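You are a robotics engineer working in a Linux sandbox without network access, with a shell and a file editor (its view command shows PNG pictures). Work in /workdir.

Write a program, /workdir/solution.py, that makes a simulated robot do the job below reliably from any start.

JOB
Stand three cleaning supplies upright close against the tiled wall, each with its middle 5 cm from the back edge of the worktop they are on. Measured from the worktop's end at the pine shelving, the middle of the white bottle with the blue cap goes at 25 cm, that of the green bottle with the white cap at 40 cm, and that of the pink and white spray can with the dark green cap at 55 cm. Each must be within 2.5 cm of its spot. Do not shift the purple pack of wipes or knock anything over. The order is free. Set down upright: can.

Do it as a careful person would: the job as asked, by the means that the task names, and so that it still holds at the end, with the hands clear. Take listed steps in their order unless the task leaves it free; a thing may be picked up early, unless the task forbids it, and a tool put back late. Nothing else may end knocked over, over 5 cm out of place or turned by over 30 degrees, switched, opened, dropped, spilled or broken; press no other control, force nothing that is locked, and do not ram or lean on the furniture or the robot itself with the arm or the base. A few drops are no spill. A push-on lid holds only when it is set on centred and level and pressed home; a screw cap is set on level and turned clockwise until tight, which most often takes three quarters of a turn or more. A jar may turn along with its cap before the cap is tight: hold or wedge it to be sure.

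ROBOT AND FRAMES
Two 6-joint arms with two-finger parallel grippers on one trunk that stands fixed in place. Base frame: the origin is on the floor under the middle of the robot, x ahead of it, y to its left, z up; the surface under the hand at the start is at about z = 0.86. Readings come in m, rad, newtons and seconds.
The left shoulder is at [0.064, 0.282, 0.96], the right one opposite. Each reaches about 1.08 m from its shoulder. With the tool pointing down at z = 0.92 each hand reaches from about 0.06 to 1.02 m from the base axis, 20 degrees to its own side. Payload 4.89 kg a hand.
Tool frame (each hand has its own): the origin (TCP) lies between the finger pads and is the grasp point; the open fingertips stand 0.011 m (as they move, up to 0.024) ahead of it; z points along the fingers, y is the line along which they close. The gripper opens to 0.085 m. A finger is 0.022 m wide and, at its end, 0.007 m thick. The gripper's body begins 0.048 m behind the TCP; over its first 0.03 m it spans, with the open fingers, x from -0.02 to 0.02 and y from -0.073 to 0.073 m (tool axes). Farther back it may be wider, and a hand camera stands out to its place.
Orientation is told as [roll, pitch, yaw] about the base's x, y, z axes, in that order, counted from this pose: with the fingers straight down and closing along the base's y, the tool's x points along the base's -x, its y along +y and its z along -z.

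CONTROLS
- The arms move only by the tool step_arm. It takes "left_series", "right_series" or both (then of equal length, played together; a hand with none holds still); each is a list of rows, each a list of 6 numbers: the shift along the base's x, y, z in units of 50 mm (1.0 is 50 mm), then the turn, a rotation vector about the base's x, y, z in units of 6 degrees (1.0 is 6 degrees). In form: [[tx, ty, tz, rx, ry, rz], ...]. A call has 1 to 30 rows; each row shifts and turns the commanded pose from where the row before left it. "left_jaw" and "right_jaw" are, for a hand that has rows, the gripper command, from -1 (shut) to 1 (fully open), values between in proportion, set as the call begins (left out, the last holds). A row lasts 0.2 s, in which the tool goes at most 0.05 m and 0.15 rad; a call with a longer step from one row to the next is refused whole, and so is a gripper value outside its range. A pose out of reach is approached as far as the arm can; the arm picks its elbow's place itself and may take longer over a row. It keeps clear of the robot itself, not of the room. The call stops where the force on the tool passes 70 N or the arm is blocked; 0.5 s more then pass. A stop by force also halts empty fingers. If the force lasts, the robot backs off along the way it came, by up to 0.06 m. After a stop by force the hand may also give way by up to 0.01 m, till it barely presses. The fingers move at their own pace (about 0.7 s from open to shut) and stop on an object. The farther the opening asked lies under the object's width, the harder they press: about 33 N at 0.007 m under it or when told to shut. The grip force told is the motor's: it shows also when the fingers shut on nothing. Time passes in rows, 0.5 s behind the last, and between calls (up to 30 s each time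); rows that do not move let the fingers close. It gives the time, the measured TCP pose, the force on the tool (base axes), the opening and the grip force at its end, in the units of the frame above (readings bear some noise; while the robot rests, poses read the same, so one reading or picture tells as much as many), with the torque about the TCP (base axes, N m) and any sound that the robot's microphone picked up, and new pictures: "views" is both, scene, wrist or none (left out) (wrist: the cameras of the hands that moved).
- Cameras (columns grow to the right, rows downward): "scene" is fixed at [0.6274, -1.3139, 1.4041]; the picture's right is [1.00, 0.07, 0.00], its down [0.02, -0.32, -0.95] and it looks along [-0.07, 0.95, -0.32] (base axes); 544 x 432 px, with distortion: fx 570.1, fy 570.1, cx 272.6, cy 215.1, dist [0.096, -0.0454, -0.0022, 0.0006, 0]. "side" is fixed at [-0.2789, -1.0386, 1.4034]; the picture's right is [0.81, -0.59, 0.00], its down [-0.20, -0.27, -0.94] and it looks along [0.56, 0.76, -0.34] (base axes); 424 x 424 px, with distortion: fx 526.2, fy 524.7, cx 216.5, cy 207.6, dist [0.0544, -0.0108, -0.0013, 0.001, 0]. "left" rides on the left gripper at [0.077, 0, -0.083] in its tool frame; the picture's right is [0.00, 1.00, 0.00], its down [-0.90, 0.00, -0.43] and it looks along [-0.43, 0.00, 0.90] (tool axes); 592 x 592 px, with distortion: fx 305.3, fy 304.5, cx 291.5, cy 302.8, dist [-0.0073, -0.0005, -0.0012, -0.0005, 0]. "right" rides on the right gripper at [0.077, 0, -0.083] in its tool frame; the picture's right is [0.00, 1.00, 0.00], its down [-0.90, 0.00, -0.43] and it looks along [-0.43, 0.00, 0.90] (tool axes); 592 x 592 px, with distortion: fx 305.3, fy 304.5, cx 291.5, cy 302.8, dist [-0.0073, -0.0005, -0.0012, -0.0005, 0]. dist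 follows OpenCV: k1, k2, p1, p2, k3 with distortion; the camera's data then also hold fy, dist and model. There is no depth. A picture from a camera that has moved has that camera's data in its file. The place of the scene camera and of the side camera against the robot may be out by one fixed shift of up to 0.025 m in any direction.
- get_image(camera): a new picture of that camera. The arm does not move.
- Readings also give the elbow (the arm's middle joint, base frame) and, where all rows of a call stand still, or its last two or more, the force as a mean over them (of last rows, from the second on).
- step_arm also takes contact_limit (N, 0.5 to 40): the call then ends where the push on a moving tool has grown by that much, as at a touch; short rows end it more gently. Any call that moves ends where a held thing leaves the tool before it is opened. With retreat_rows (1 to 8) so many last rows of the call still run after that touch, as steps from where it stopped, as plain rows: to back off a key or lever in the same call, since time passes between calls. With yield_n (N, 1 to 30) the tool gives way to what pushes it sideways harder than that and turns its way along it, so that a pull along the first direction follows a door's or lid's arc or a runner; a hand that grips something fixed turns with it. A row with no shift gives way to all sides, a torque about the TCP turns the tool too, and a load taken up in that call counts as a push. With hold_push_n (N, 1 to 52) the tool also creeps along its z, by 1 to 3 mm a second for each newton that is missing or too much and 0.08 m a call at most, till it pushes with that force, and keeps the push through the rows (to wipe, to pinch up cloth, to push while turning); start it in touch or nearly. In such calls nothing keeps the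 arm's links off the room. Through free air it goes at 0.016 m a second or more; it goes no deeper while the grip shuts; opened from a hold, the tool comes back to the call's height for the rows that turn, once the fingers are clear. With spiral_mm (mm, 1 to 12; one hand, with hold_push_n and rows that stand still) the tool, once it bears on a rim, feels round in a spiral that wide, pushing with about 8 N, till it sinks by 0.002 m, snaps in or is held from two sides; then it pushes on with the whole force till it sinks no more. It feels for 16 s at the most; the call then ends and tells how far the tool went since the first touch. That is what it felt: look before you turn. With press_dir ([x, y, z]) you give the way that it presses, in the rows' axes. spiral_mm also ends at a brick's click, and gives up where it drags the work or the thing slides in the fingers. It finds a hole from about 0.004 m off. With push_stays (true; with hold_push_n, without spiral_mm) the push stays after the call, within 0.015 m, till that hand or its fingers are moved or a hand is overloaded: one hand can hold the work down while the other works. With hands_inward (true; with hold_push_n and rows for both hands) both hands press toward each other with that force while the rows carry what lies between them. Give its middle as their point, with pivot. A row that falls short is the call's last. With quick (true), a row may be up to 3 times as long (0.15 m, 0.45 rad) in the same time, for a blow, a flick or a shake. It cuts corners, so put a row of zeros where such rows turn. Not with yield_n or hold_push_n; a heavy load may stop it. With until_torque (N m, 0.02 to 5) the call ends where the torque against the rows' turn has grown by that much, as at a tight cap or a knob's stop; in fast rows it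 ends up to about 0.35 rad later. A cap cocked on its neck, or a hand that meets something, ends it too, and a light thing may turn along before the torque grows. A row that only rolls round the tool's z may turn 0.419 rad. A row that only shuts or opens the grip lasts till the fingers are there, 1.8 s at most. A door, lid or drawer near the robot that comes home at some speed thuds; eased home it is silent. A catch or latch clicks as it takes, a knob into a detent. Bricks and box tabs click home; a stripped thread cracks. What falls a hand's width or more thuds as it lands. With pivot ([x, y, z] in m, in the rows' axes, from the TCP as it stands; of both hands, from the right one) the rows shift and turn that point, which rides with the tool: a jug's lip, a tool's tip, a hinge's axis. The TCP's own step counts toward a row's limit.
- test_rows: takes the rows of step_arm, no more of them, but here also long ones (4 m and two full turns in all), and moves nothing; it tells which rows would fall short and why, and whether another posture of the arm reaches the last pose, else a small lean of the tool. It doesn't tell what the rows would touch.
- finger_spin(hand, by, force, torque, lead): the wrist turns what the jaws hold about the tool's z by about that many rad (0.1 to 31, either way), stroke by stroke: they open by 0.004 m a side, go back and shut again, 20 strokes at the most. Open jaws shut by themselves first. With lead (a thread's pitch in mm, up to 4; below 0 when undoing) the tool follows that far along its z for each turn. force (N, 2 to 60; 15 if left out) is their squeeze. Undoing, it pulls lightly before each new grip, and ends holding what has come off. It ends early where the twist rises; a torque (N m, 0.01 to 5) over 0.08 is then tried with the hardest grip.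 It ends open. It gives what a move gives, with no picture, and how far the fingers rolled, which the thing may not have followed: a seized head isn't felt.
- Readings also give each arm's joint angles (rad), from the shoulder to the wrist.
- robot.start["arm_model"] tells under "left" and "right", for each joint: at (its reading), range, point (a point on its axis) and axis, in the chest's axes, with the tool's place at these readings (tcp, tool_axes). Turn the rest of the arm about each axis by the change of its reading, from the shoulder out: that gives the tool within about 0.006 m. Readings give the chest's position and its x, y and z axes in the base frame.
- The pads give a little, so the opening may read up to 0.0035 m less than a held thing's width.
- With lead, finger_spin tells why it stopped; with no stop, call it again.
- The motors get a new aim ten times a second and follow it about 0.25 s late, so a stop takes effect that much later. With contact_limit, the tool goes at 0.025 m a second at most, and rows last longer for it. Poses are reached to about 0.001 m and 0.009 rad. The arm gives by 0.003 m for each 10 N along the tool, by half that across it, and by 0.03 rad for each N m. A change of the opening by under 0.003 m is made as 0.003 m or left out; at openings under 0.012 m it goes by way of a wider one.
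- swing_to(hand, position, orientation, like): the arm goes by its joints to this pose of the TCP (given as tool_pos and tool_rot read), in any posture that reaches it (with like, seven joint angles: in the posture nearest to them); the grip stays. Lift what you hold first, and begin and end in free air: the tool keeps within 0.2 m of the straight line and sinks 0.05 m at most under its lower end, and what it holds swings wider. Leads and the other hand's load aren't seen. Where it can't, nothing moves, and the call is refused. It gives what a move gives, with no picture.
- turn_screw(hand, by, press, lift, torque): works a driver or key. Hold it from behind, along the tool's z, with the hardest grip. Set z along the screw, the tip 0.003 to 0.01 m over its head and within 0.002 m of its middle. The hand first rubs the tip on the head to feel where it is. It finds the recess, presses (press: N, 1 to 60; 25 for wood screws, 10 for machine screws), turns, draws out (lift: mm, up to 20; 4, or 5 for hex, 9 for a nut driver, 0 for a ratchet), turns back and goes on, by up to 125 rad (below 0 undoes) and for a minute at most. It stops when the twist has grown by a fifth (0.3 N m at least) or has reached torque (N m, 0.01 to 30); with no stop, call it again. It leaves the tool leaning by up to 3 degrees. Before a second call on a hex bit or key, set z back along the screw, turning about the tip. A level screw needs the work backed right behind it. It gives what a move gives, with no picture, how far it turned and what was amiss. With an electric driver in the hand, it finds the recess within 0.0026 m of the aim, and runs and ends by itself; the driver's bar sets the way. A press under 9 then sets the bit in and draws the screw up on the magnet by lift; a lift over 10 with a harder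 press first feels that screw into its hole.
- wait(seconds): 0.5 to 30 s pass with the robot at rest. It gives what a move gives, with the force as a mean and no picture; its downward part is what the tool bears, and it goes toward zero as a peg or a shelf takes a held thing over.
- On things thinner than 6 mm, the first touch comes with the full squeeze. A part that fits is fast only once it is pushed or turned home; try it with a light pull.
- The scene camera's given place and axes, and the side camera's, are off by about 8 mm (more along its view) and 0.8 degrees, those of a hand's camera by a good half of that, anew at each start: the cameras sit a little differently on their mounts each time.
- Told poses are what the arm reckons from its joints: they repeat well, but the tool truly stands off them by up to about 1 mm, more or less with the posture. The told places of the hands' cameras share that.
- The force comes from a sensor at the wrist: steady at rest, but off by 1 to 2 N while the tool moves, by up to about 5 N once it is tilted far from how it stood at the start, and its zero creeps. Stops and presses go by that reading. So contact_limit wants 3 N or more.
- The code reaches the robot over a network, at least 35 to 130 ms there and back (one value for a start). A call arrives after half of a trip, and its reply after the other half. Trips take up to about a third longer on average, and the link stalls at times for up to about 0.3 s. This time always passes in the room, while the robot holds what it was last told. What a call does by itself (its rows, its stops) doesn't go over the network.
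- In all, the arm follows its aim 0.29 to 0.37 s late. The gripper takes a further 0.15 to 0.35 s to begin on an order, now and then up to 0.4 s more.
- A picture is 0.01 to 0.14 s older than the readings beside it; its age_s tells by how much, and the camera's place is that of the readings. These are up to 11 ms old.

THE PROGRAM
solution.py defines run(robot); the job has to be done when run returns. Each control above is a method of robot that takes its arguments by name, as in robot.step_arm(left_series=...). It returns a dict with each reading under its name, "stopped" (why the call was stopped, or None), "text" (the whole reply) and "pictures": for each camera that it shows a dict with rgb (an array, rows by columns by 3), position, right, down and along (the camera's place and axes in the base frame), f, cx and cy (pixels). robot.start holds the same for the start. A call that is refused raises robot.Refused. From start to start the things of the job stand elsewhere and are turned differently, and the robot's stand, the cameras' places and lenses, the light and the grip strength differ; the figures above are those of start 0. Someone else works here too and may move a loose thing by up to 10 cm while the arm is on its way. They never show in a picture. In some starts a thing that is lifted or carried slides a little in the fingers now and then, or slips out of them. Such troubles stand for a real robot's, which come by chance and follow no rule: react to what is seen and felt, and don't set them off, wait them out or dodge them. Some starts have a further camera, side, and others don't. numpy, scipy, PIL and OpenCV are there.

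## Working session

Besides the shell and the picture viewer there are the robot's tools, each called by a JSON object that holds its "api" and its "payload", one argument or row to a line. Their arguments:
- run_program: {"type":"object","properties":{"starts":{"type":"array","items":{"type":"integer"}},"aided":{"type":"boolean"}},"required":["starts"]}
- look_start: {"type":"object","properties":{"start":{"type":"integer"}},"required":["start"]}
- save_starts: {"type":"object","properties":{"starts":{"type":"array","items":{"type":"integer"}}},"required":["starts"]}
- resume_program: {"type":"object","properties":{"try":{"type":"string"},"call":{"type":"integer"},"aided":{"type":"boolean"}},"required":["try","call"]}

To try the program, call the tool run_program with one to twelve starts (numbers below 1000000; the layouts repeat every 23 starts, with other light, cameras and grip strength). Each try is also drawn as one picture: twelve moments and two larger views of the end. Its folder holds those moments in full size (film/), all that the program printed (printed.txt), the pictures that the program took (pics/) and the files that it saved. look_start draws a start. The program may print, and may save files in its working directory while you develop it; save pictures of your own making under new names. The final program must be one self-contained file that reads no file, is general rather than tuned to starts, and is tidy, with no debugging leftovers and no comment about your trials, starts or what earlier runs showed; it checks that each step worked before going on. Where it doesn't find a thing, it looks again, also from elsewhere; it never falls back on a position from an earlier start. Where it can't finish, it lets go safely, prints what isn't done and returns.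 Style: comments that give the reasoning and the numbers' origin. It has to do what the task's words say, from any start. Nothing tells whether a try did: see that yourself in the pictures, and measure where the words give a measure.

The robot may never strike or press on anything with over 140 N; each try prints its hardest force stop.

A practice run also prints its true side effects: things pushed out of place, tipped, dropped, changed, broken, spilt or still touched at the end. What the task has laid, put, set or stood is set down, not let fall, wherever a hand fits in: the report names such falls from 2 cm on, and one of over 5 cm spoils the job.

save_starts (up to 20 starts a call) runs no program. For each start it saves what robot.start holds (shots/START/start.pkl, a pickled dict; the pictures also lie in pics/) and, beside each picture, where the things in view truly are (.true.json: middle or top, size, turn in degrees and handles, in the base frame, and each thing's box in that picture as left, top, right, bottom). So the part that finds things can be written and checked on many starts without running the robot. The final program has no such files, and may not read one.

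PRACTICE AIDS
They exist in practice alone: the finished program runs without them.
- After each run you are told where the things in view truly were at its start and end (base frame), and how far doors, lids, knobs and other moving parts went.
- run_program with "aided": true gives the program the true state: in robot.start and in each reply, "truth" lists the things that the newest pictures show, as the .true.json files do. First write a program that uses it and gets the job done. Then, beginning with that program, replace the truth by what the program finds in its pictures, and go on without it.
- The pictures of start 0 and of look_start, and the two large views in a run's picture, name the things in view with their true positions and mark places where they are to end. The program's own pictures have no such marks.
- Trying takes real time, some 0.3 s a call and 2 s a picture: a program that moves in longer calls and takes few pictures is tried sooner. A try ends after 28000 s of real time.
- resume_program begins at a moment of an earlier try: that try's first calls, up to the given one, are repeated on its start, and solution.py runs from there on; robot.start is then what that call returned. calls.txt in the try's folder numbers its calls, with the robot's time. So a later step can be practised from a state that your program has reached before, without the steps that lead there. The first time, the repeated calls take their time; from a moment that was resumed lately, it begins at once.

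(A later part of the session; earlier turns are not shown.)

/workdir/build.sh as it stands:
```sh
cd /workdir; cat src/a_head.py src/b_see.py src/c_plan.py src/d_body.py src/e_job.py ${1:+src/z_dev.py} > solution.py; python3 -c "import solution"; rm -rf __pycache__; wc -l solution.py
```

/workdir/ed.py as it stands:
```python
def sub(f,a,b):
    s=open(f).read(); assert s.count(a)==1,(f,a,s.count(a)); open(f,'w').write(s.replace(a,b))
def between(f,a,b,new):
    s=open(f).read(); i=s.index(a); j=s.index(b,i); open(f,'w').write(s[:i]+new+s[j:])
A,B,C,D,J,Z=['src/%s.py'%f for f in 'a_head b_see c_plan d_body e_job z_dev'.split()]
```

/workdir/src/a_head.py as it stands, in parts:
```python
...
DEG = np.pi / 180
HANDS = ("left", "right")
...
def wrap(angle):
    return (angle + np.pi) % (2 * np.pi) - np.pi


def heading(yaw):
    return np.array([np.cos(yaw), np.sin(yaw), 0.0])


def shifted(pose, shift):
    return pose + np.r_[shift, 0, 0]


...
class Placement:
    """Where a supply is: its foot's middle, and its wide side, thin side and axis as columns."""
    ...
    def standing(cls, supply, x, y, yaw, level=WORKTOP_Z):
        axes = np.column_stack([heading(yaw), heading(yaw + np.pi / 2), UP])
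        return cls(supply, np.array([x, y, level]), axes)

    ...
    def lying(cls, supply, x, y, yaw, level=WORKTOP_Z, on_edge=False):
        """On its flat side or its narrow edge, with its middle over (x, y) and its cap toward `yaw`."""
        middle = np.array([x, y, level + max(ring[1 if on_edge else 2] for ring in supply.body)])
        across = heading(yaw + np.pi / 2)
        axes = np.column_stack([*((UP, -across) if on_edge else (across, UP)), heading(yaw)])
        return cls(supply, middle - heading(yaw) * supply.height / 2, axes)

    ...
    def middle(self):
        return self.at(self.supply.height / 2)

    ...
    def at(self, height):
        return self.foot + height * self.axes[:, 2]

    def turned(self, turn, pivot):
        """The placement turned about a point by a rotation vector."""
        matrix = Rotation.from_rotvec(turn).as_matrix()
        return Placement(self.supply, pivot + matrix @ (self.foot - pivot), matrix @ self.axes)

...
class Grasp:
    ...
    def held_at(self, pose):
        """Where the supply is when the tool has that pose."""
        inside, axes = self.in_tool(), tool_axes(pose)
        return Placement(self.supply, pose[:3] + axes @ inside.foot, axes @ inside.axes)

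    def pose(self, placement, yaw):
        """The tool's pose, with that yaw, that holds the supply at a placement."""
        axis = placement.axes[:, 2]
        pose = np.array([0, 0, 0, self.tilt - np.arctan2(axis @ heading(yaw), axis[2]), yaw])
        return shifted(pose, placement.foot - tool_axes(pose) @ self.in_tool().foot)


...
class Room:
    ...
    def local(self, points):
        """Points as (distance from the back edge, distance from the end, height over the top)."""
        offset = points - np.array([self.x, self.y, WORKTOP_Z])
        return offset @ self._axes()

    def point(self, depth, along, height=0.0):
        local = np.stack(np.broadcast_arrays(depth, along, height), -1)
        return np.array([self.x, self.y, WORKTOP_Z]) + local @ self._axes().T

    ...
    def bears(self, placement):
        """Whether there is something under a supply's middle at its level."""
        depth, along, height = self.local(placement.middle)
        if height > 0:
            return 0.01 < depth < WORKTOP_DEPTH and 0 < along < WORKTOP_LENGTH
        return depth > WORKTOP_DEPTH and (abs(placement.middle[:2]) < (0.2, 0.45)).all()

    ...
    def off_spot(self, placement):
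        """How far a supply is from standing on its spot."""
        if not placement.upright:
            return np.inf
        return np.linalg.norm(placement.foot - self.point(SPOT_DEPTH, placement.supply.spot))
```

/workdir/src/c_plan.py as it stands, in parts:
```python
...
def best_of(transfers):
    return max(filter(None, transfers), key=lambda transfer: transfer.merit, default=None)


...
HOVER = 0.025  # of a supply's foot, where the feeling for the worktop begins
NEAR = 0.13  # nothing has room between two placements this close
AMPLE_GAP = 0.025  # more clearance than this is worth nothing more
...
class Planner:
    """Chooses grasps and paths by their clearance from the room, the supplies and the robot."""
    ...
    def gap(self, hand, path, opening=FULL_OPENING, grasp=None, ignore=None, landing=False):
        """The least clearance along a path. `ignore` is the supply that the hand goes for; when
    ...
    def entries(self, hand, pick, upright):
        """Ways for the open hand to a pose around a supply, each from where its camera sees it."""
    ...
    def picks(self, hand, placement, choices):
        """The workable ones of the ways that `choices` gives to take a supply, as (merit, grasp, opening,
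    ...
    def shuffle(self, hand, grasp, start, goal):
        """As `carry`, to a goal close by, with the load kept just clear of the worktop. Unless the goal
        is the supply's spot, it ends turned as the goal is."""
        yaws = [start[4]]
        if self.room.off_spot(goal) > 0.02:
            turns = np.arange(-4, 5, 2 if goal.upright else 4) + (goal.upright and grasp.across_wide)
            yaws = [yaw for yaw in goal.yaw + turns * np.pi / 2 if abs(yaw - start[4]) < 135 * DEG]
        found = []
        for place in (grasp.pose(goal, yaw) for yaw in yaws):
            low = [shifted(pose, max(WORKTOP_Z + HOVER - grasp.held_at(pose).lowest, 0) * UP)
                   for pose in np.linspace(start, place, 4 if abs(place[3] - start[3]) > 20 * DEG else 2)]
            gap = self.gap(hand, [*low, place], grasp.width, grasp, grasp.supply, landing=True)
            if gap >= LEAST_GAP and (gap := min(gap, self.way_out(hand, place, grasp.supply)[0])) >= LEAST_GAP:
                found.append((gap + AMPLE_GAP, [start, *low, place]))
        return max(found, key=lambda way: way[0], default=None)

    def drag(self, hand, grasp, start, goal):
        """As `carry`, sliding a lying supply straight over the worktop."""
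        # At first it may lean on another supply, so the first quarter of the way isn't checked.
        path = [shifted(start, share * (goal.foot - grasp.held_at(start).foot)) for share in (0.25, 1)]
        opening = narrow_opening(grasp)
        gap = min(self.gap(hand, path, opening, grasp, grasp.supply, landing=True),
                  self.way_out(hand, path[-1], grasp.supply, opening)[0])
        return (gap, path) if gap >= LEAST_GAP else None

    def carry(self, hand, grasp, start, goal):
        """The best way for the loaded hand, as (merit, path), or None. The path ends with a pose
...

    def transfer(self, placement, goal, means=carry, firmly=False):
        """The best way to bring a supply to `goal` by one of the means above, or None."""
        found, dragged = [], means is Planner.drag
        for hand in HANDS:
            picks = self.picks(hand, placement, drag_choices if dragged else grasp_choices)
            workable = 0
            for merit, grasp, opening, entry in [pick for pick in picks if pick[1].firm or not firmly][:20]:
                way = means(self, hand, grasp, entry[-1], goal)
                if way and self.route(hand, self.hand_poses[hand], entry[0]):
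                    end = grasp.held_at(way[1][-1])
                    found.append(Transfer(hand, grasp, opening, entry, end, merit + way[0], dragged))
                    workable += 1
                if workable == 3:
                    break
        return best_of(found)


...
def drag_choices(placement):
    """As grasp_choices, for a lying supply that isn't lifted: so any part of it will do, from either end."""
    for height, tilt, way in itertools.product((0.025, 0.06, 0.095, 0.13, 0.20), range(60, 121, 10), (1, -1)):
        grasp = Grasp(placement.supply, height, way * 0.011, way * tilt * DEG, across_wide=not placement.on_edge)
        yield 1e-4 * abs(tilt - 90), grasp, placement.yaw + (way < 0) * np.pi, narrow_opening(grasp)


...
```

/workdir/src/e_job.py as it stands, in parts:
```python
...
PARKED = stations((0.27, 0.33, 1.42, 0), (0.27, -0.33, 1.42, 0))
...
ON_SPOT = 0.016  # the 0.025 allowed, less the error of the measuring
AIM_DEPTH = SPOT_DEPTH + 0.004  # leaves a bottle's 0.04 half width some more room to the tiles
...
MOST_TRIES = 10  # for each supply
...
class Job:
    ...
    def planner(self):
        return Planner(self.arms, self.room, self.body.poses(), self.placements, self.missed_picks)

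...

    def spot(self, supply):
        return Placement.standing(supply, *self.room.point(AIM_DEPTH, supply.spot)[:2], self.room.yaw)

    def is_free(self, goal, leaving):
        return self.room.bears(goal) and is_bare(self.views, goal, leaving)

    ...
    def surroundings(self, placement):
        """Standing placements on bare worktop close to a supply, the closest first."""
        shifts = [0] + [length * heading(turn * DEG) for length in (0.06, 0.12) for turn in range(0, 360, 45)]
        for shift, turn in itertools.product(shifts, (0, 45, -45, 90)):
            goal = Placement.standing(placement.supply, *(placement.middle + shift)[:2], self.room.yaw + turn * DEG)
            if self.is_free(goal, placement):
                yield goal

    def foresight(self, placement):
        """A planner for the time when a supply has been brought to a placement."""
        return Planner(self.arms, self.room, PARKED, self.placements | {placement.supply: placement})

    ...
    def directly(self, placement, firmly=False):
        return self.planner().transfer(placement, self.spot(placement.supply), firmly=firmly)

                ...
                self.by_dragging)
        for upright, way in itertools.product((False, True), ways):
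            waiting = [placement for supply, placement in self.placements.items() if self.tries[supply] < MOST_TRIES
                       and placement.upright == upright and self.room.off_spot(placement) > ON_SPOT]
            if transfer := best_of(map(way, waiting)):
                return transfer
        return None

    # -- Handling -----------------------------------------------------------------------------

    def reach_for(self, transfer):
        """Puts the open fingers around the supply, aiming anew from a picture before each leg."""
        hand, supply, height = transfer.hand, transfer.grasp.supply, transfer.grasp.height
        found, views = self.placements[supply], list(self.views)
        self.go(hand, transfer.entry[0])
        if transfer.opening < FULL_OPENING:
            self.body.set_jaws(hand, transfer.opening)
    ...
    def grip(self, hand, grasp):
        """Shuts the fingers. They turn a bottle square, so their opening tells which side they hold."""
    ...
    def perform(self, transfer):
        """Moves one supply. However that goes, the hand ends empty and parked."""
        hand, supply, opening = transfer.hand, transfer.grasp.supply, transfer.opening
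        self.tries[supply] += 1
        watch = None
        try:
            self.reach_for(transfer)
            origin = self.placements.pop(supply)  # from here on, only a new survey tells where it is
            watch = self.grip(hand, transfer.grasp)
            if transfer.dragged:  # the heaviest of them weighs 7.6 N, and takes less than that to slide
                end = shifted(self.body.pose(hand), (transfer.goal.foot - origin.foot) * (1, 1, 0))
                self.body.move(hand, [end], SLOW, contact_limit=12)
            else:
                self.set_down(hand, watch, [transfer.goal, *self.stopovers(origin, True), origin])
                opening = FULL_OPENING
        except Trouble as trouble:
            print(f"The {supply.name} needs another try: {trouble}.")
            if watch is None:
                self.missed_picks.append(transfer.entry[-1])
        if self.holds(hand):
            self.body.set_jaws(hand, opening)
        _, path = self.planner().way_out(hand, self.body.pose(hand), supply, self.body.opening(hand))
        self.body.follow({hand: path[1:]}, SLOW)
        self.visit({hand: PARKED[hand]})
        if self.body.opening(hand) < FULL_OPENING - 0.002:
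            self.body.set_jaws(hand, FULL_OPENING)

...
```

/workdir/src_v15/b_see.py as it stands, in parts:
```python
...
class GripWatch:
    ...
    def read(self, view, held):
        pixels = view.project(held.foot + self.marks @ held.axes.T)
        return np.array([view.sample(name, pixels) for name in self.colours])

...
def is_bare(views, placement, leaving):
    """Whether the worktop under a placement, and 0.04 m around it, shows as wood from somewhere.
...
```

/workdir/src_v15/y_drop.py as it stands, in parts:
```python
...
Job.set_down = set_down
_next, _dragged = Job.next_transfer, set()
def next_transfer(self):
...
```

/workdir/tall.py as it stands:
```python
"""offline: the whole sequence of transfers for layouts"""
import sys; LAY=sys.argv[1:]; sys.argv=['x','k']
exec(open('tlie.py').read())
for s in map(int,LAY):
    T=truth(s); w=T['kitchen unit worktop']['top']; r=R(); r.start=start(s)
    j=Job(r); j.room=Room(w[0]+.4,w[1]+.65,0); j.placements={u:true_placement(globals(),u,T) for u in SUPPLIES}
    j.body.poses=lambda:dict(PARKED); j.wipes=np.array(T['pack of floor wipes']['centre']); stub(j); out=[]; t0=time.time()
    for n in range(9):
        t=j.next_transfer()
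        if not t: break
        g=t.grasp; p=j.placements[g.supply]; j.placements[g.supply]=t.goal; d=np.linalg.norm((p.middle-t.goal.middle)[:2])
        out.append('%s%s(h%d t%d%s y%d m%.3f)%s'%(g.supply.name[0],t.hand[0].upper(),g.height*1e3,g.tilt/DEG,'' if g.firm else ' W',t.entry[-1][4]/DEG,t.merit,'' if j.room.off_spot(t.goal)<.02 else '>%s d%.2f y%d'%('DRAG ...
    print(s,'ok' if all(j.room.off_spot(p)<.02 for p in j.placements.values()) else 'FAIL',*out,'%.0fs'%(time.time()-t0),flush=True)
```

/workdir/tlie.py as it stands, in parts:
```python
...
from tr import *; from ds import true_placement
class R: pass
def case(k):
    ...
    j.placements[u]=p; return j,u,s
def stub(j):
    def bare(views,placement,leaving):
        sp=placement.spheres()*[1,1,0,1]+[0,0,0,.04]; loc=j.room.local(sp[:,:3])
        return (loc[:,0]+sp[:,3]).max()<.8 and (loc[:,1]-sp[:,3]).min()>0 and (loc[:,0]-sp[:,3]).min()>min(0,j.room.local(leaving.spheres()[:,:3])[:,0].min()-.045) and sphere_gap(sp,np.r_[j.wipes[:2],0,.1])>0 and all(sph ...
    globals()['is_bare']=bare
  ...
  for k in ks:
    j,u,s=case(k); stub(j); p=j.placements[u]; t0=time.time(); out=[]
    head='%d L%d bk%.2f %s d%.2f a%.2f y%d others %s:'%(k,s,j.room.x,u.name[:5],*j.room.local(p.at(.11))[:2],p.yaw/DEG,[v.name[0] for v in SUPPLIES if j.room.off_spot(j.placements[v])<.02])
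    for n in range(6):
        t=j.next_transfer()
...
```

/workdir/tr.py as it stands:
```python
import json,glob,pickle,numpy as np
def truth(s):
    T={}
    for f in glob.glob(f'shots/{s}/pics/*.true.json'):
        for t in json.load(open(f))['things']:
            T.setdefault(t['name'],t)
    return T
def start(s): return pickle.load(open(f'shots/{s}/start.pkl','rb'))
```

```bash
cd /workdir; cat > tturn.py <<'E'
import sys; LAY=sys.argv[1:]; sys.argv=['x','k']
exec(open('tlie.py').read())
def case2(k):
    if k<0: return case(k)
    for n in range(1000):
        j,u,s=case(k*1000+n)
        d,a,_=j.room.local(j.placements[u].middle)
        if d<.33 and .2<a<.58: return j,u,s
for k in map(int,LAY):
    j,u,s=case2(k); stub(j); p=j.placements[u]; t0=time.time()
    head='%d L%d bk%.2f %s d%.2f a%.2f y%d:'%(k,s,j.room.x,u.name[:5],*j.room.local(p.at(.11))[:2],p.yaw/DEG)
    P=j.planner(); tl=sorted({int(pk[1].tilt/DEG+.5) for h in HANDS for pk in P.picks(h,p,grasp_choices)})
    if j.directly(p,True): print(head,tl,'direct'); continue
    if any(P.transfer(p,g,Planner.shuffle) for g in j.surroundings(p)): print(head,tl,'standup'); continue
    res=None
    shifts = [0] + [length * heading(turn * DEG) for length in (0.06, 0.12) for turn in range(0, 360, 45)]
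    for sh,tu in itertools.product(shifts,(0,45,-45,90,-90)):
        g=Placement.lying(u,*(p.middle+sh)[:2],p.yaw+tu*DEG)
        if tl and j.is_free(g,p) and P.transfer(p,g,Planner.shuffle):
            F=j.foresight(g)
            if any(pk[1].tilt<66*DEG for h in HANDS for pk in F.picks(h,g,grasp_choices)):
                ok=any(F.transfer(g,gg,Planner.shuffle) for gg in j.surroundings(g))
                res=(np.round(sh,2),tu,ok); break
    print(head,tl,'turn',res,'%.0fs'%(time.time()-t0),flush=True)
E
timeout 560 python3 tturn.py -9 $(seq 1 20) > /tmp/l1.txt & timeout 560 python3 tturn.py $(seq 21 40) > /tmp/l2.txt; wait; cat /tmp/l1.txt /tmp/l2.txt
```

```text
-9 L9 bk1.04 green d0.19 a0.50 y59: [78, 90] turn (0, 45, True) 1s
1 L20 bk0.99 green d0.23 a0.41 y-104: [52, 58, 65, 78, 90, 102, 115] standup
2 L18 bk1.04 white d0.22 a0.28 y75: [90, 102, 115] turn (array([-0.06,  0.  ,  0.  ]), 45, True) 6s
3 L17 bk0.99 green d0.25 a0.23 y41: [90, 102, 115] turn (array([-0.04, -0.04,  0.  ]), 45, True) 5s
4 L20 bk0.99 green d0.20 a0.29 y147: [78, 90, 102, 115] turn (0, -90, True) 2s
5 L10 bk0.99 white d0.18 a0.42 y75: [65, 78, 90, 102] standup
6 L17 bk0.99 green d0.28 a0.31 y79: [65, 78, 90, 102, 115] standup
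7 L21 bk0.99 spray d0.19 a0.34 y-118: [52, 58, 65, 78, 90, 102] direct
8 L3 bk0.99 spray d0.26 a0.35 y-144: [52, 58, 65, 78, 90, 102, 115] direct
9 L5 bk0.99 green d0.28 a0.36 y-41: [52, 58, 65, 78, 90, 102] standup
10 L10 bk0.99 spray d0.27 a0.29 y-169: [52, 58, 65, 78, 90, 102, 115] direct
11 L20 bk0.99 spray d0.13 a0.32 y172: [52] turn (array([-0.06,  0.  ,  0.  ]), 0, False) 1s
12 L3 bk0.99 white d0.31 a0.50 y-105: [52, 58, 65, 78, 90, 102, 115] standup
13 L17 bk0.99 spray d0.15 a0.26 y4: [102, 115] turn (array([-0.12,  0.  ,  0.  ]), -45, True) 3s
14 L11 bk0.99 spray d0.14 a0.28 y94: [78, 90, 102] turn (array([-0.04, -0.04,  0.  ]), 0, True) 4s
15 L10 bk0.99 white d0.23 a0.42 y-38: [58, 65, 78, 90, 102, 115] standup
16 L18 bk1.04 green d0.23 a0.25 y-104: [52, 58, 65, 78, 90] turn (0, 0, False) 12s
17 L19 bk0.99 white d0.27 a0.38 y153: [52, 58, 65, 78, 90, 102, 115] standup
18 L0 bk0.99 white d0.20 a0.50 y132: [52, 58, 65, 78, 90] standup
19 L8 bk1.04 spray d0.32 a0.44 y44: [52, 58, 65, 78, 90, 102] direct
20 L11 bk0.99 spray d0.14 a0.41 y70: [90, 102] turn (array([-0.04,  0.04,  0.  ]), 0, True) 1s
21 L22 bk0.99 spray d0.09 a0.48 y-52: [115] turn (array([-0.08,  0.08,  0.  ]), -45, True) 4s
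22 L3 bk0.99 white d0.17 a0.39 y-84: [78, 90, 102] turn (0, -45, True) 2s
23 L22 bk0.99 white d0.13 a0.31 y130: [78, 90] turn (0, -45, True) 1s
24 L3 bk0.99 white d0.16 a0.36 y-97: [65, 78, 90, 102, 115] standup
25 L9 bk1.04 green d0.28 a0.58 y101: [52, 58, 65] standup
26 L19 bk0.99 spray d0.21 a0.28 y79: [78, 90, 102, 115] turn (0, -90, True) 3s
27 L5 bk0.99 white d0.31 a0.57 y75: [52, 58, 65, 78, 90, 102] standup
28 L15 bk0.99 green d0.25 a0.55 y-172: [52, 58, 65] standup
29 L8 bk1.04 green d0.10 a0.41 y92: [] turn None 0s
30 L20 bk0.99 white d0.18 a0.36 y46: [52, 58, 65, 78, 90, 102, 115] standup
31 L13 bk0.99 green d0.15 a0.41 y24: [78, 90, 102, 115] turn (0, 45, True) 2s
32 L10 bk0.99 white d0.18 a0.57 y95: [52, 58, 65] standup
33 L1 bk0.99 spray d0.29 a0.38 y-171: [52, 58, 65, 78, 90, 102, 115] direct
34 L1 bk0.99 spray d0.09 a0.53 y95: [] turn None 0s
35 L0 bk0.99 green d0.12 a0.43 y-18: [102, 115] turn (array([-0.08,  0.08,  0.  ]), 45, True) 4s
36 L15 bk0.99 spray d0.20 a0.44 y122: [52, 58, 65, 78, 90, 102] direct
37 L18 bk1.04 white d0.10 a0.39 y-55: [] turn None 0s
38 L12 bk1.04 spray d0.15 a0.20 y19: [102] turn (array([-0.08, -0.08,  0.  ]), 0, True) 2s
39 L10 bk0.99 white d0.13 a0.40 y-11: [102, 115] turn (array([0.  , 0.06, 0.  ]), 90, True) 2s
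40 L14 bk0.99 white d0.14 a0.26 y21: [102, 115] turn (array([-0.12,  0.  ,  0.  ]), 90, True) 4s
```

```bash
cd /workdir; cat > e3.py <<'E'
from ed import *
between(J,'''    def is_free(self, goal, leaving):''','''    # -- Handling''','''    def first_free(self): pass

''')
between(J,'''    def spot(self, supply):''','''    # -- Handling''','''    def spots(self, placement):
        supply = placement.supply
        return [Placement.standing(supply, *self.room.point(AIM_DEPTH, supply.spot)[:2], self.room.yaw)]

    def is_free(self, goal, leaving):
        return self.room.bears(goal) and is_bare(self.views, goal, leaving)

    def stopovers(self, placement, upright=True):
        """Placements for a supply on bare bits of the worktop's front, where the arms are freest."""
        alongs = sorted(np.arange(0.2, 0.9, 0.075), key=lambda along: abs(self.room.point(0, along)[1]))
        for turn, along in itertools.product([0] if upright else [90, -90, 45, -45], alongs):
            stopover = placement.put(self.room.point(0.64, along), self.room.yaw + turn * DEG, upright)
            if self.is_free(stopover, placement):
                yield stopover

    def surroundings(self, placement, upright=True, turns=(0, 45, -45, 90, -90)):
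        """Placements close to a supply, the closest first, with bare worktop all the way there."""
        shifts = [0] + [length * heading(placement.yaw + way * DEG)
                        for length in (0.05, 0.10, 0.15) for way in range(0, 360, 45)]
        yaw = self.room.yaw if upright else placement.yaw
        for shift, turn in itertools.product(shifts, turns):
            way = [placement.put(placement.middle + share * shift, yaw + share * turn * DEG, upright)
                   for share in (0.5, 1)]
            if all(self.is_free(step, placement) for step in way):
                yield way[-1]

    def begin(self, recipe, placement, planner):
        """The transfer that begins the best of the first few ways to follow a recipe, or None."""
        (goals, means), *rest = recipe
        found = []
        for transfer in filter(None, (planner.transfer(placement, goal, means) for goal in goals(placement))):
            later = Planner(self.arms, self.room, PARKED, self.placements | {placement.supply: transfer.goal})
            if not rest:
                return transfer
            if onward := self.begin(rest, transfer.goal, later):
                found.append(replace(transfer, merit=transfer.merit + onward.merit))
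            if len(found) == 8:
                break
        return best_of(found)

    def next_transfer(self):
        """Lying supplies go first, since the hand needs the most room for them. A recipe is a list of
        steps, each (where to, by what means). Those go first that lift a supply only in a firm grip."""
        firmly, anyhow = (self.spots, Planner.carry_firmly), (self.spots, Planner.carry)
        stand, stand_in_front = (self.surroundings, Planner.shuffle), (self.stopovers, Planner.carry)
        turn = partial(self.surroundings, upright=False), Planner.shuffle
        drag = partial(self.surroundings, upright=False, turns=[0]), Planner.drag
        lay_in_front = partial(self.stopovers, upright=False), Planner.carry
        for_lying = ([firmly], [stand, firmly], [stand], [turn, stand], [drag, stand], [anyhow],
                     [stand_in_front], [lay_in_front, stand], [drag, turn])
        for_upright = [firmly], [stand, firmly], [anyhow], [stand_in_front, anyhow]
        planner = self.planner()
        for upright, recipes in ((False, for_lying), (True, for_upright)):
            waiting = [placement for supply, placement in self.placements.items() if self.tries[supply] < MOST_TRIES
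                       and placement.upright == upright and self.room.off_spot(placement) > ON_SPOT]
            for recipe in recipes:
                if transfer := best_of(self.begin(recipe, placement, planner) for placement in waiting):
                    return transfer
        return None

''')
sub(J,'''*self.stopovers(origin, True), origin]''','''*self.stopovers(origin), origin]''')
sub(J,'''                end = shifted(self.body.pose(hand), (transfer.goal.foot - origin.foot) * (1, 1, 0))
''','''                end = shifted(self.body.pose(hand), transfer.goal.foot - origin.foot)
''')
sub(A,'''    def turned(self, turn, pivot):''','''    def put(self, point, yaw, upright):
        """The supply elsewhere on the worktop: upright, or lying on the side that it lies on now."""
        kind = self.standing if upright else partial(self.lying, on_edge=self.on_edge)
        return kind(self.supply, point[0], point[1], yaw)

    def turned(self, turn, pivot):''')
sub(C,'''        path = [shifted(start, share * (goal.foot - grasp.held_at(start).foot)) for share in (0.25, 1)]
''','''        shift = (goal.middle - grasp.held_at(start).middle) * (1, 1, 0)
        path = [shifted(start, share * shift) for share in (0.25, 1)]
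''')
sub(C,'''    def transfer(self, placement, goal, means=carry, firmly=False):''','''    def carry_firmly(self, hand, grasp, start, goal):
        return self.carry(hand, grasp, start, goal) if grasp.firm else None

    def transfer(self, placement, goal, means):''')
sub(C,'''[pick for pick in picks if pick[1].firm or not firmly][:20]:''','''picks[:24]:''')
sub(C,'''        for place in (grasp.pose(goal, yaw) for yaw in yaws):
            low =''','''        for place in (grasp.pose(goal, yaw) for yaw in yaws):
            if place[3] > 70 * DEG:  # the wrist would be among the low things
                continue
            low =''')
sub(C,'''NEAR = 0.13  # nothing has room between two placements this close''','''NEAR = 0.16  # a supply is shuffled this far at most''')
E
python3 e3.py; sh build.sh dev; sed -i 's/j\.spot(\([A-Za-z]*\))/spot(j,\1)/g' tlie.py; sed -i 's/^class R: pass/class R: pass\ndef spot(j,u): return j.spots(Placement.standing(u,0,0,0))[0]/' tlie.py
python3 - <<'E'
s=open('/workdir/tlie.py').read()
s=s.replace("def stub(j):","""def case2(k):
    if k<1000: return case(k)
    for n in range(1000):
        j,u,s=case((k-1000)*1000+n)
        d,a,_=j.room.local(j.placements[u].middle)
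        if d<.33 and .2<a<.58: return j,u,s
def stub(j):""").replace("j,u,s=case(k); stub(j)","j,u,s=case2(k); stub(j)").replace("for n in range(6)","for n in range(8)")
open('/workdir/tlie.py','w').write(s)
E
python3 tall.py 12 13 & python3 tall.py 9 3; wait; timeout 450 python3 tlie.py 1001 1021 > /tmp/l1.txt & timeout 450 python3 tlie.py 1021 1041 > /tmp/l2.txt; wait; cat /tmp/l1.txt /tmp/l2.txt
```

```text
1462 solution.py
12 ok gR(h120 t55 y0 m0.068) sR(h135 t56 y0 m0.063) wL(h145 t47 W y90 m0.107)>up d0.10 y180 wL(h145 t47 y0 m0.063) 18s
9 ok gR(h100 t78 W y59 m0.100)>lie d0.05 y105 gR(h100 t52 W y104 m0.105)>up d0.00 y135 gR(h125 t47 y-45 m0.063) sR(h135 t56 y-59 m0.062) wR(h140 t55 y0 m0.056) 23s
3 ok wL(h100 t52 W y-110 m0.024) gL(h120 t55 y0 m0.074) sL(h135 t56 y20 m0.070) 3s
13 ok sL(h135 t56 y20 m0.071) gL(h125 t47 y160 m0.028) wL(h145 t47 W y90 m0.096)>up d0.05 y-135 wL(h145 t47 y45 m0.062) 24s
ok   1001 L20 bk0.99 green d0.23 a0.41 y-104 others ['w']: gL(h100 t52 W)>up0.05 gL(h125 t47) 11s
ok   1002 L18 bk1.04 white d0.22 a0.28 y75 others []: wL(h100 t90 W)>lie0.10 wL(h100 t58 W)>up0.15 gR(h120 t55) sR(h135 t56) wR(h140 t55) 34s
ok   1003 L17 bk0.99 green d0.25 a0.23 y41 others ['w', 's']: gR(h100 t90 W)>lie0.05 gR(h100 t58 W)>up0.10 gL(h120 t55) 22s
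ok   1004 L20 bk0.99 green d0.20 a0.29 y147 others []: gL(h100 t90 W)>lie0.05 gL(h112 t58 W)>up0.05 gL(h125 t47) 25s
ok   1005 L10 bk0.99 white d0.18 a0.42 y75 others ['s']: wL(h100 t65 W)>up0.05 wL(h160 t38) 12s
ok   1006 L17 bk0.99 green d0.28 a0.31 y79 others ['s']: gR(h100 t65 W)>up0.10 gR(h125 t47) 19s
ok   1007 L21 bk0.99 spray d0.19 a0.34 y-118 others []: sR(h100 t52) 1s
ok   1008 L3 bk0.99 spray d0.26 a0.35 y-144 others ['w']: sL(h100 t52) 0s
ok   1009 L5 bk0.99 green d0.28 a0.36 y-41 others []: gL(h100 t58 W)>up0.05 sR(h138 t49) gR(h125 t47) 13s
ok   1010 L10 bk0.99 spray d0.27 a0.29 y-169 others ['g']: sR(h100 t52) 2s
ok   1011 L20 bk0.99 spray d0.13 a0.32 y172 others ['w']: sR(h112 t52)>lie0.10 sR(h100 t52)>up0.15 sL(h138 t49) 15s
ok   1012 L3 bk0.99 white d0.31 a0.50 y-105 others ['s']: wL(h100 t65 W)>up0.05 gL(h120 t55) wL(h145 t47) 15s
ok   1013 L17 bk0.99 spray d0.15 a0.26 y4 others []: sR(h100 t115)>lie0.15 sR(h100 t52) 11s
ok   1014 L11 bk0.99 spray d0.14 a0.28 y94 others []: sL(h100 t90)>lie0.10 sL(h100 t52) 18s
ok   1015 L10 bk0.99 white d0.23 a0.42 y-38 others []: wR(h100 t65 W)>up0.05 wL(h140 t55) 15s
ok   1016 L18 bk1.04 green d0.23 a0.25 y-104 others ['w', 's']: gR(h100 t65 W)>lie0.10 gR(h100 t58 W)>up0.10 gR(h120 t55) 91s
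ok   1017 L19 bk0.99 white d0.27 a0.38 y153 others ['s']: wR(h100 t58 W)>up0.10 wL(h145 t47) 14s
ok   1018 L0 bk0.99 white d0.20 a0.50 y132 others ['g']: wR(h100 t52 W)>up0.15 sR(h138 t49) wL(h145 t47) 17s
ok   1019 L8 bk1.04 spray d0.32 a0.44 y44 others ['w']: sR(h100 t58) 1s
ok   1020 L11 bk0.99 spray d0.14 a0.41 y70 others ['w']: sR(h100 t102)>lie0.05 sL(h112 t58) 12s
ok   1021 L22 bk0.99 spray d0.09 a0.48 y-52 others []: sL(h100 t115)>lie0.15 sL(h100 t65)>up0.05 sR(h138 t49) 18s
ok   1022 L3 bk0.99 white d0.17 a0.39 y-84 others ['s']: wL(h100 t78 W)>lie0.00 wL(h112 t52 W)>up0.05 wL(h145 t47) 20s
ok   1023 L22 bk0.99 white d0.13 a0.31 y130 others []: wL(h100 t90 W)>lie0.05 wL(h100 t58 W)>up0.05 wL(h145 t47) 16s
ok   1024 L3 bk0.99 white d0.16 a0.36 y-97 others []: wL(h100 t78 W)>lie0.05 wL(h100 t52 W)>up0.05 gR(h120 t55) sL(h135 t56) wL(h140 t55) 32s
ok   1025 L9 bk1.04 green d0.28 a0.58 y101 others ['w', 's']: gR(h100 t52 W)>up0.10 gR(h125 t47) 12s
ok   1026 L19 bk0.99 spray d0.21 a0.28 y79 others []: sL(h100 t90)>lie0.05 sL(h112 t58) 10s
ok   1027 L5 bk0.99 white d0.31 a0.57 y75 others ['g']: wR(h100 t52 W)>up0.15 wL(h145 t47) 17s
ok   1028 L15 bk0.99 green d0.25 a0.55 y-172 others []: gL(h100 t58 W)>up0.15 wR(h140 t55) gR(h120 t55) 8s
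FAIL 1029 L8 bk1.04 green d0.10 a0.41 y92 others ['s']: wR(h140 t55) 2s
ok   1030 L20 bk0.99 white d0.18 a0.36 y46 others ['g', 's']: wL(h100 t58 W)>up0.00 wL(h160 t38) 9s
ok   1031 L13 bk0.99 green d0.15 a0.41 y24 others ['w', 's']: gL(h100 t78 W)>lie0.05 gL(h100 t65 W)>up0.05 gL(h140 t37) 10s
ok   1032 L10 bk0.99 white d0.18 a0.57 y95 others ['g']: wR(h100 t52 W)>up0.15 wL(h145 t47) 14s
ok   1033 L1 bk0.99 spray d0.29 a0.38 y-171 others ['w']: sR(h100 t52) 2s
FAIL 1034 L1 bk0.99 spray d0.09 a0.53 y95 others ['w']: gR(h120 t55) 2s
ok   1035 L0 bk0.99 green d0.12 a0.43 y-18 others ['w']: gL(h100 t102 W)>lie0.15 gL(h100 t58 W)>up0.05 gR(h120 t55) 22s
ok   1036 L15 bk0.99 spray d0.20 a0.44 y122 others ['w', 'g']: sR(h100 t52) 1s
FAIL 1037 L18 bk1.04 white d0.10 a0.39 y-55 others ['s']: gR(h120 t55) 2s
ok   1038 L12 bk1.04 spray d0.15 a0.20 y19 others ['g']: sL(h100 t102)>lie0.15 sL(h100 t52) 8s
ok   1039 L10 bk0.99 white d0.13 a0.40 y-11 others []: wR(h100 t102 W)>lie0.10 wR(h100 t65 W)>up0.00 wL(h145 t47) 25s
ok   1040 L14 bk0.99 white d0.14 a0.26 y21 others []: wR(h100 t102 W)>lie0.15 wR(h100 t65 W)>up0.05 wR(h145 t47) 26s
```

```bash
cd /workdir; cat > tdrag.py <<'E'
import sys; LAY=sys.argv[1:]; sys.argv=['x','k']
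exec(open('tlie.py').read())
from collections import Counter
for k in map(int,LAY):
    j,u,s=case2(k); stub(j); p=j.placements[u]; P=j.planner(); print(k,u.name,p.middle.round(3),int(p.yaw/DEG),{v.name:q.middle.round(2) for v,q in j.placements.items()})
    for h in HANDS:
        pk=P.picks(h,p,drag_choices); print(h,len(pk),[(round(m,3),int(g.height*1e3),int(g.tilt/DEG)) for m,g,o,e in pk[:10]])
        if not pk:
            for c,g,yaw,o in list(drag_choices(p))[::5]:
                pick=g.pose(p,wrap(yaw)); e=P.entries(h,pick,False)[-1]; gp=P.gap(h,e,o,ignore=u,landing=True); print('   ',int(g.height*1e3),int(g.tilt/DEG),round(gp,3),P.last)
    G=list(j.surroundings(p,False,[0])); print(len(G),[(tuple((g.middle-p.middle)[:2].round(2)),P.transfer(p,g,Planner.drag) is not None) for g in G])
E
python3 tdrag.py 1029 1037 | cut -c1-330
```

```text
1029 green bottle [ 0.938 -0.064  0.883] 92 {'white bottle': array([0.3 , 0.13, 0.97]), 'green bottle': array([ 0.94, -0.06,  0.88]), 'spray can': array([ 0.99, -0.2 ,  0.97])}
left 0 []
    25 59 -0.104 ('reach', -0.104, 0, 9, 0.02)
    25 -80 -0.151 ('reach', -0.151, 0, 9, 0.02)
    25 110 -0.21 ('reach', -0.21, 7, 11, 0.07)
    60 -59 -0.088 ('reach', -0.088, 0, 9, 0.02)
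    60 90 -0.138 ('reach', -0.138, 5, 9, 0.04)
    60 -110 -0.188 ('reach', -0.188, 7, 11, 0.07)
    95 70 -0.096 ('reach', -0.096, 0, 9, 0.02)
    95 -90 -0.119 ('reach', -0.119, 5, 9, 0.04)
    95 119 -0.191 ('reach', -0.191, 9, 13, 0.07)
    130 -70 -0.081 ('reach', -0.081, 0, 9, 0.02)
    130 100 -0.124 ('reach', -0.124, 5, 9, 0.07)
    130 -119 -0.17 ('reach', -0.17, 9, 13, 0.07)
    200 80 -0.074 ('reach', -0.074, 0, 9, 0.02)
    200 -100 -0.089 ('reach', -0.089, 5, 9, 0.06)
right 0 []
    25 59 -0.063 ('reach', -0.063, 8, 12, 0.08)
    25 -80 -0.053 ('reach', -0.053, 0, 9, 0.05)
    25 110 -0.037 ('reach', -0.037, 0, 9, 0.15)
    60 -59 -0.077 ('reach', -0.077, 8, 12, 0.08)
    60 90 -0.06 ('reach', -0.06, 0, 9, 0.02)
    60 -110 -0.042 ('reach', -0.042, 0, 9, 0.02)
    95 70 -0.078 ('reach', -0.078, 6, 10, 0.08)
    95 -90 -0.068 ('reach', -0.068, 0, 9, 0.02)
    95 119 -0.035 ('reach', -0.035, 0, 9, 0.11)
    130 -70 -0.092 ('reach', -0.092, 6, 10, 0.08)
    130 100 -0.072 ('reach', -0.072, 0, 9, 0.02)
    130 -119 -0.042 ('reach', -0.042, 0, 9, 0.02)
    200 80 -0.105 ('reach', -0.105, 5, 9, 0.06)
    200 -100 -0.094 ('reach', -0.094, 0, 9, 0.02)
10 [((-0.0, 0.05), False), ((-0.04, 0.03), False), ((-0.05, -0.0), False), ((-0.0, 0.1), False), ((-0.07, 0.07), False), ((-0.1, -0.0), False), ((-0.01, 0.15), False), ((-0.11, 0.1), False), ((-0.15, -0.01), False), ((-0.1, -0.11), False)]
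1037 white bottle [ 0.935 -0.037  0.883] -55 {'white bottle': array([ 0.94, -0.04,  0.88]), 'green bottle': array([0.29, 0.01, 0.97]), 'spray can': array([ 0.99, -0.2 ,  0.97])}
left 0 []
    25 59 -0.14 ('reach', -0.14, 11, 15, 0.26)
    25 -80 -0.064 ('reach', -0.064, 6, 10, 0.28)
    25 110 -0.003 [ 0.026  0.165  0.265  0.608  0.157  0.057  0.029  0.146  0.085  0.1   -0.003  0.088 -0.001  0.345]
    60 -59 -0.171 ('reach', -0.171, 11, 15, 0.05)
    60 90 -0.054 ('reach', -0.054, 5, 9, 0.04)
    60 -110 -0.002 ('reach', -0.002, 0, 9, 0.12)
    95 70 -0.164 ('reach', -0.164, 9, 13, 0.05)
    95 -90 -0.084 ('reach', -0.084, 5, 9, 0.04)
    95 119 -0.033 [ 0.006  0.165  0.265  0.635  0.134  0.035  0.029  0.18   0.072  0.064  0.012  0.069 -0.033  0.286]
    130 -70 -0.195 ('reach', -0.195, 9, 13, 0.05)
    130 100 -0.075 ('reach', -0.075, 5, 9, 0.02)
    130 -119 -0.023 ('reach', -0.023, 0, 9, 0.15)
    200 80 -0.217 ('reach', -0.217, 7, 11, 0.05)
    200 -100 -0.136 ('reach', -0.136, 5, 9, 0.02)
right 0 []
    25 59 -0.077 ('reach', -0.077, 0, 11, 0.08)
    25 -80 -0.077 ('reach', -0.077, 0, 9, 0.04)
    25 110 -0.067 ('reach', -0.067, 0, 9, 0.02)
    60 -59 -0.08 ('reach', -0.08, 0, 12, 0.07)
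    60 90 -0.08 ('reach', -0.08, 0, 9, 0.02)
    60 -110 -0.068 ('reach', -0.068, 0, 9, 0.02)
    95 70 -0.084 ('reach', -0.084, 0, 10, 0.07)
    95 -90 -0.084 ('reach', -0.084, 0, 9, 0.02)
    95 119 -0.061 ('reach', -0.061, 0, 9, 0.02)
    130 -70 -0.09 ('reach', -0.09, 6, 10, 0.07)
    130 100 -0.083 ('reach', -0.083, 0, 9, 0.02)
    130 -119 -0.063 ('reach', -0.063, 0, 9, 0.02)
    200 80 -0.103 ('reach', -0.103, 0, 9, 0.05)
    200 -100 -0.097 ('reach', -0.097, 0, 9, 0.02)
9 [((-0.03, 0.04), False), ((-0.05, 0.01), False), ((-0.04, -0.03), False), ((-0.06, 0.08), False), ((-0.1, 0.02), False), ((-0.08, -0.06), False), ((-0.08, 0.12), False), ((-0.15, 0.03), False), ((-0.12, -0.08), False)]
```

```bash
cd /workdir; python3 - <<'E'
s=open('src/y_drop.py').read()
s=s[:s.index('_next, _dragged')]
open('src/y_drop.py','w').write(s)
E
sh build.sh dev; grep -h -A1 -E "jaw': -1.0" runs/015_start131/log.txt | grep -c . ; grep -h "contact_limit': 12" runs/015_start1*/log.txt | cut -c1-140
```

```text
1462 solution.py
41
  step l t=110.2 [0.78, -0.001, 0.895, 0.171, -0.825] w 0.0785 F [-1.6, -0.6, -0.6] {'contact_limit': 12} 
  step l t=108.4 [0.682, -0.093, 0.895, 0.176, -1.29] w 0.08 F [1.3, -0.9, 0.6] {'contact_limit': 12} 
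  step l t=118.5 [0.737, 0.111, 0.894, 0.002, -0.873] w 0.0303 F [0.6, 0.3, 0.6] {'contact_limit': 12} 
  step l t=316.4 [0.786, -0.021, 0.911, 0.005, -0.024] w 0.0462 F [1.4, -0.2, -0.1] {'contact_limit': 12} 
  step l t=529.2 [0.796, 0.068, 0.894, -0.0, -0.199] w 0.03 F [1.2, -0.5, -0.5] {'contact_limit': 12} 
  step l t=798.9 [0.819, -0.018, 0.898, 0.356, -0.532] w 0.0562 F [0.8, -0.5, -1.0] {'contact_limit': 12} 
```

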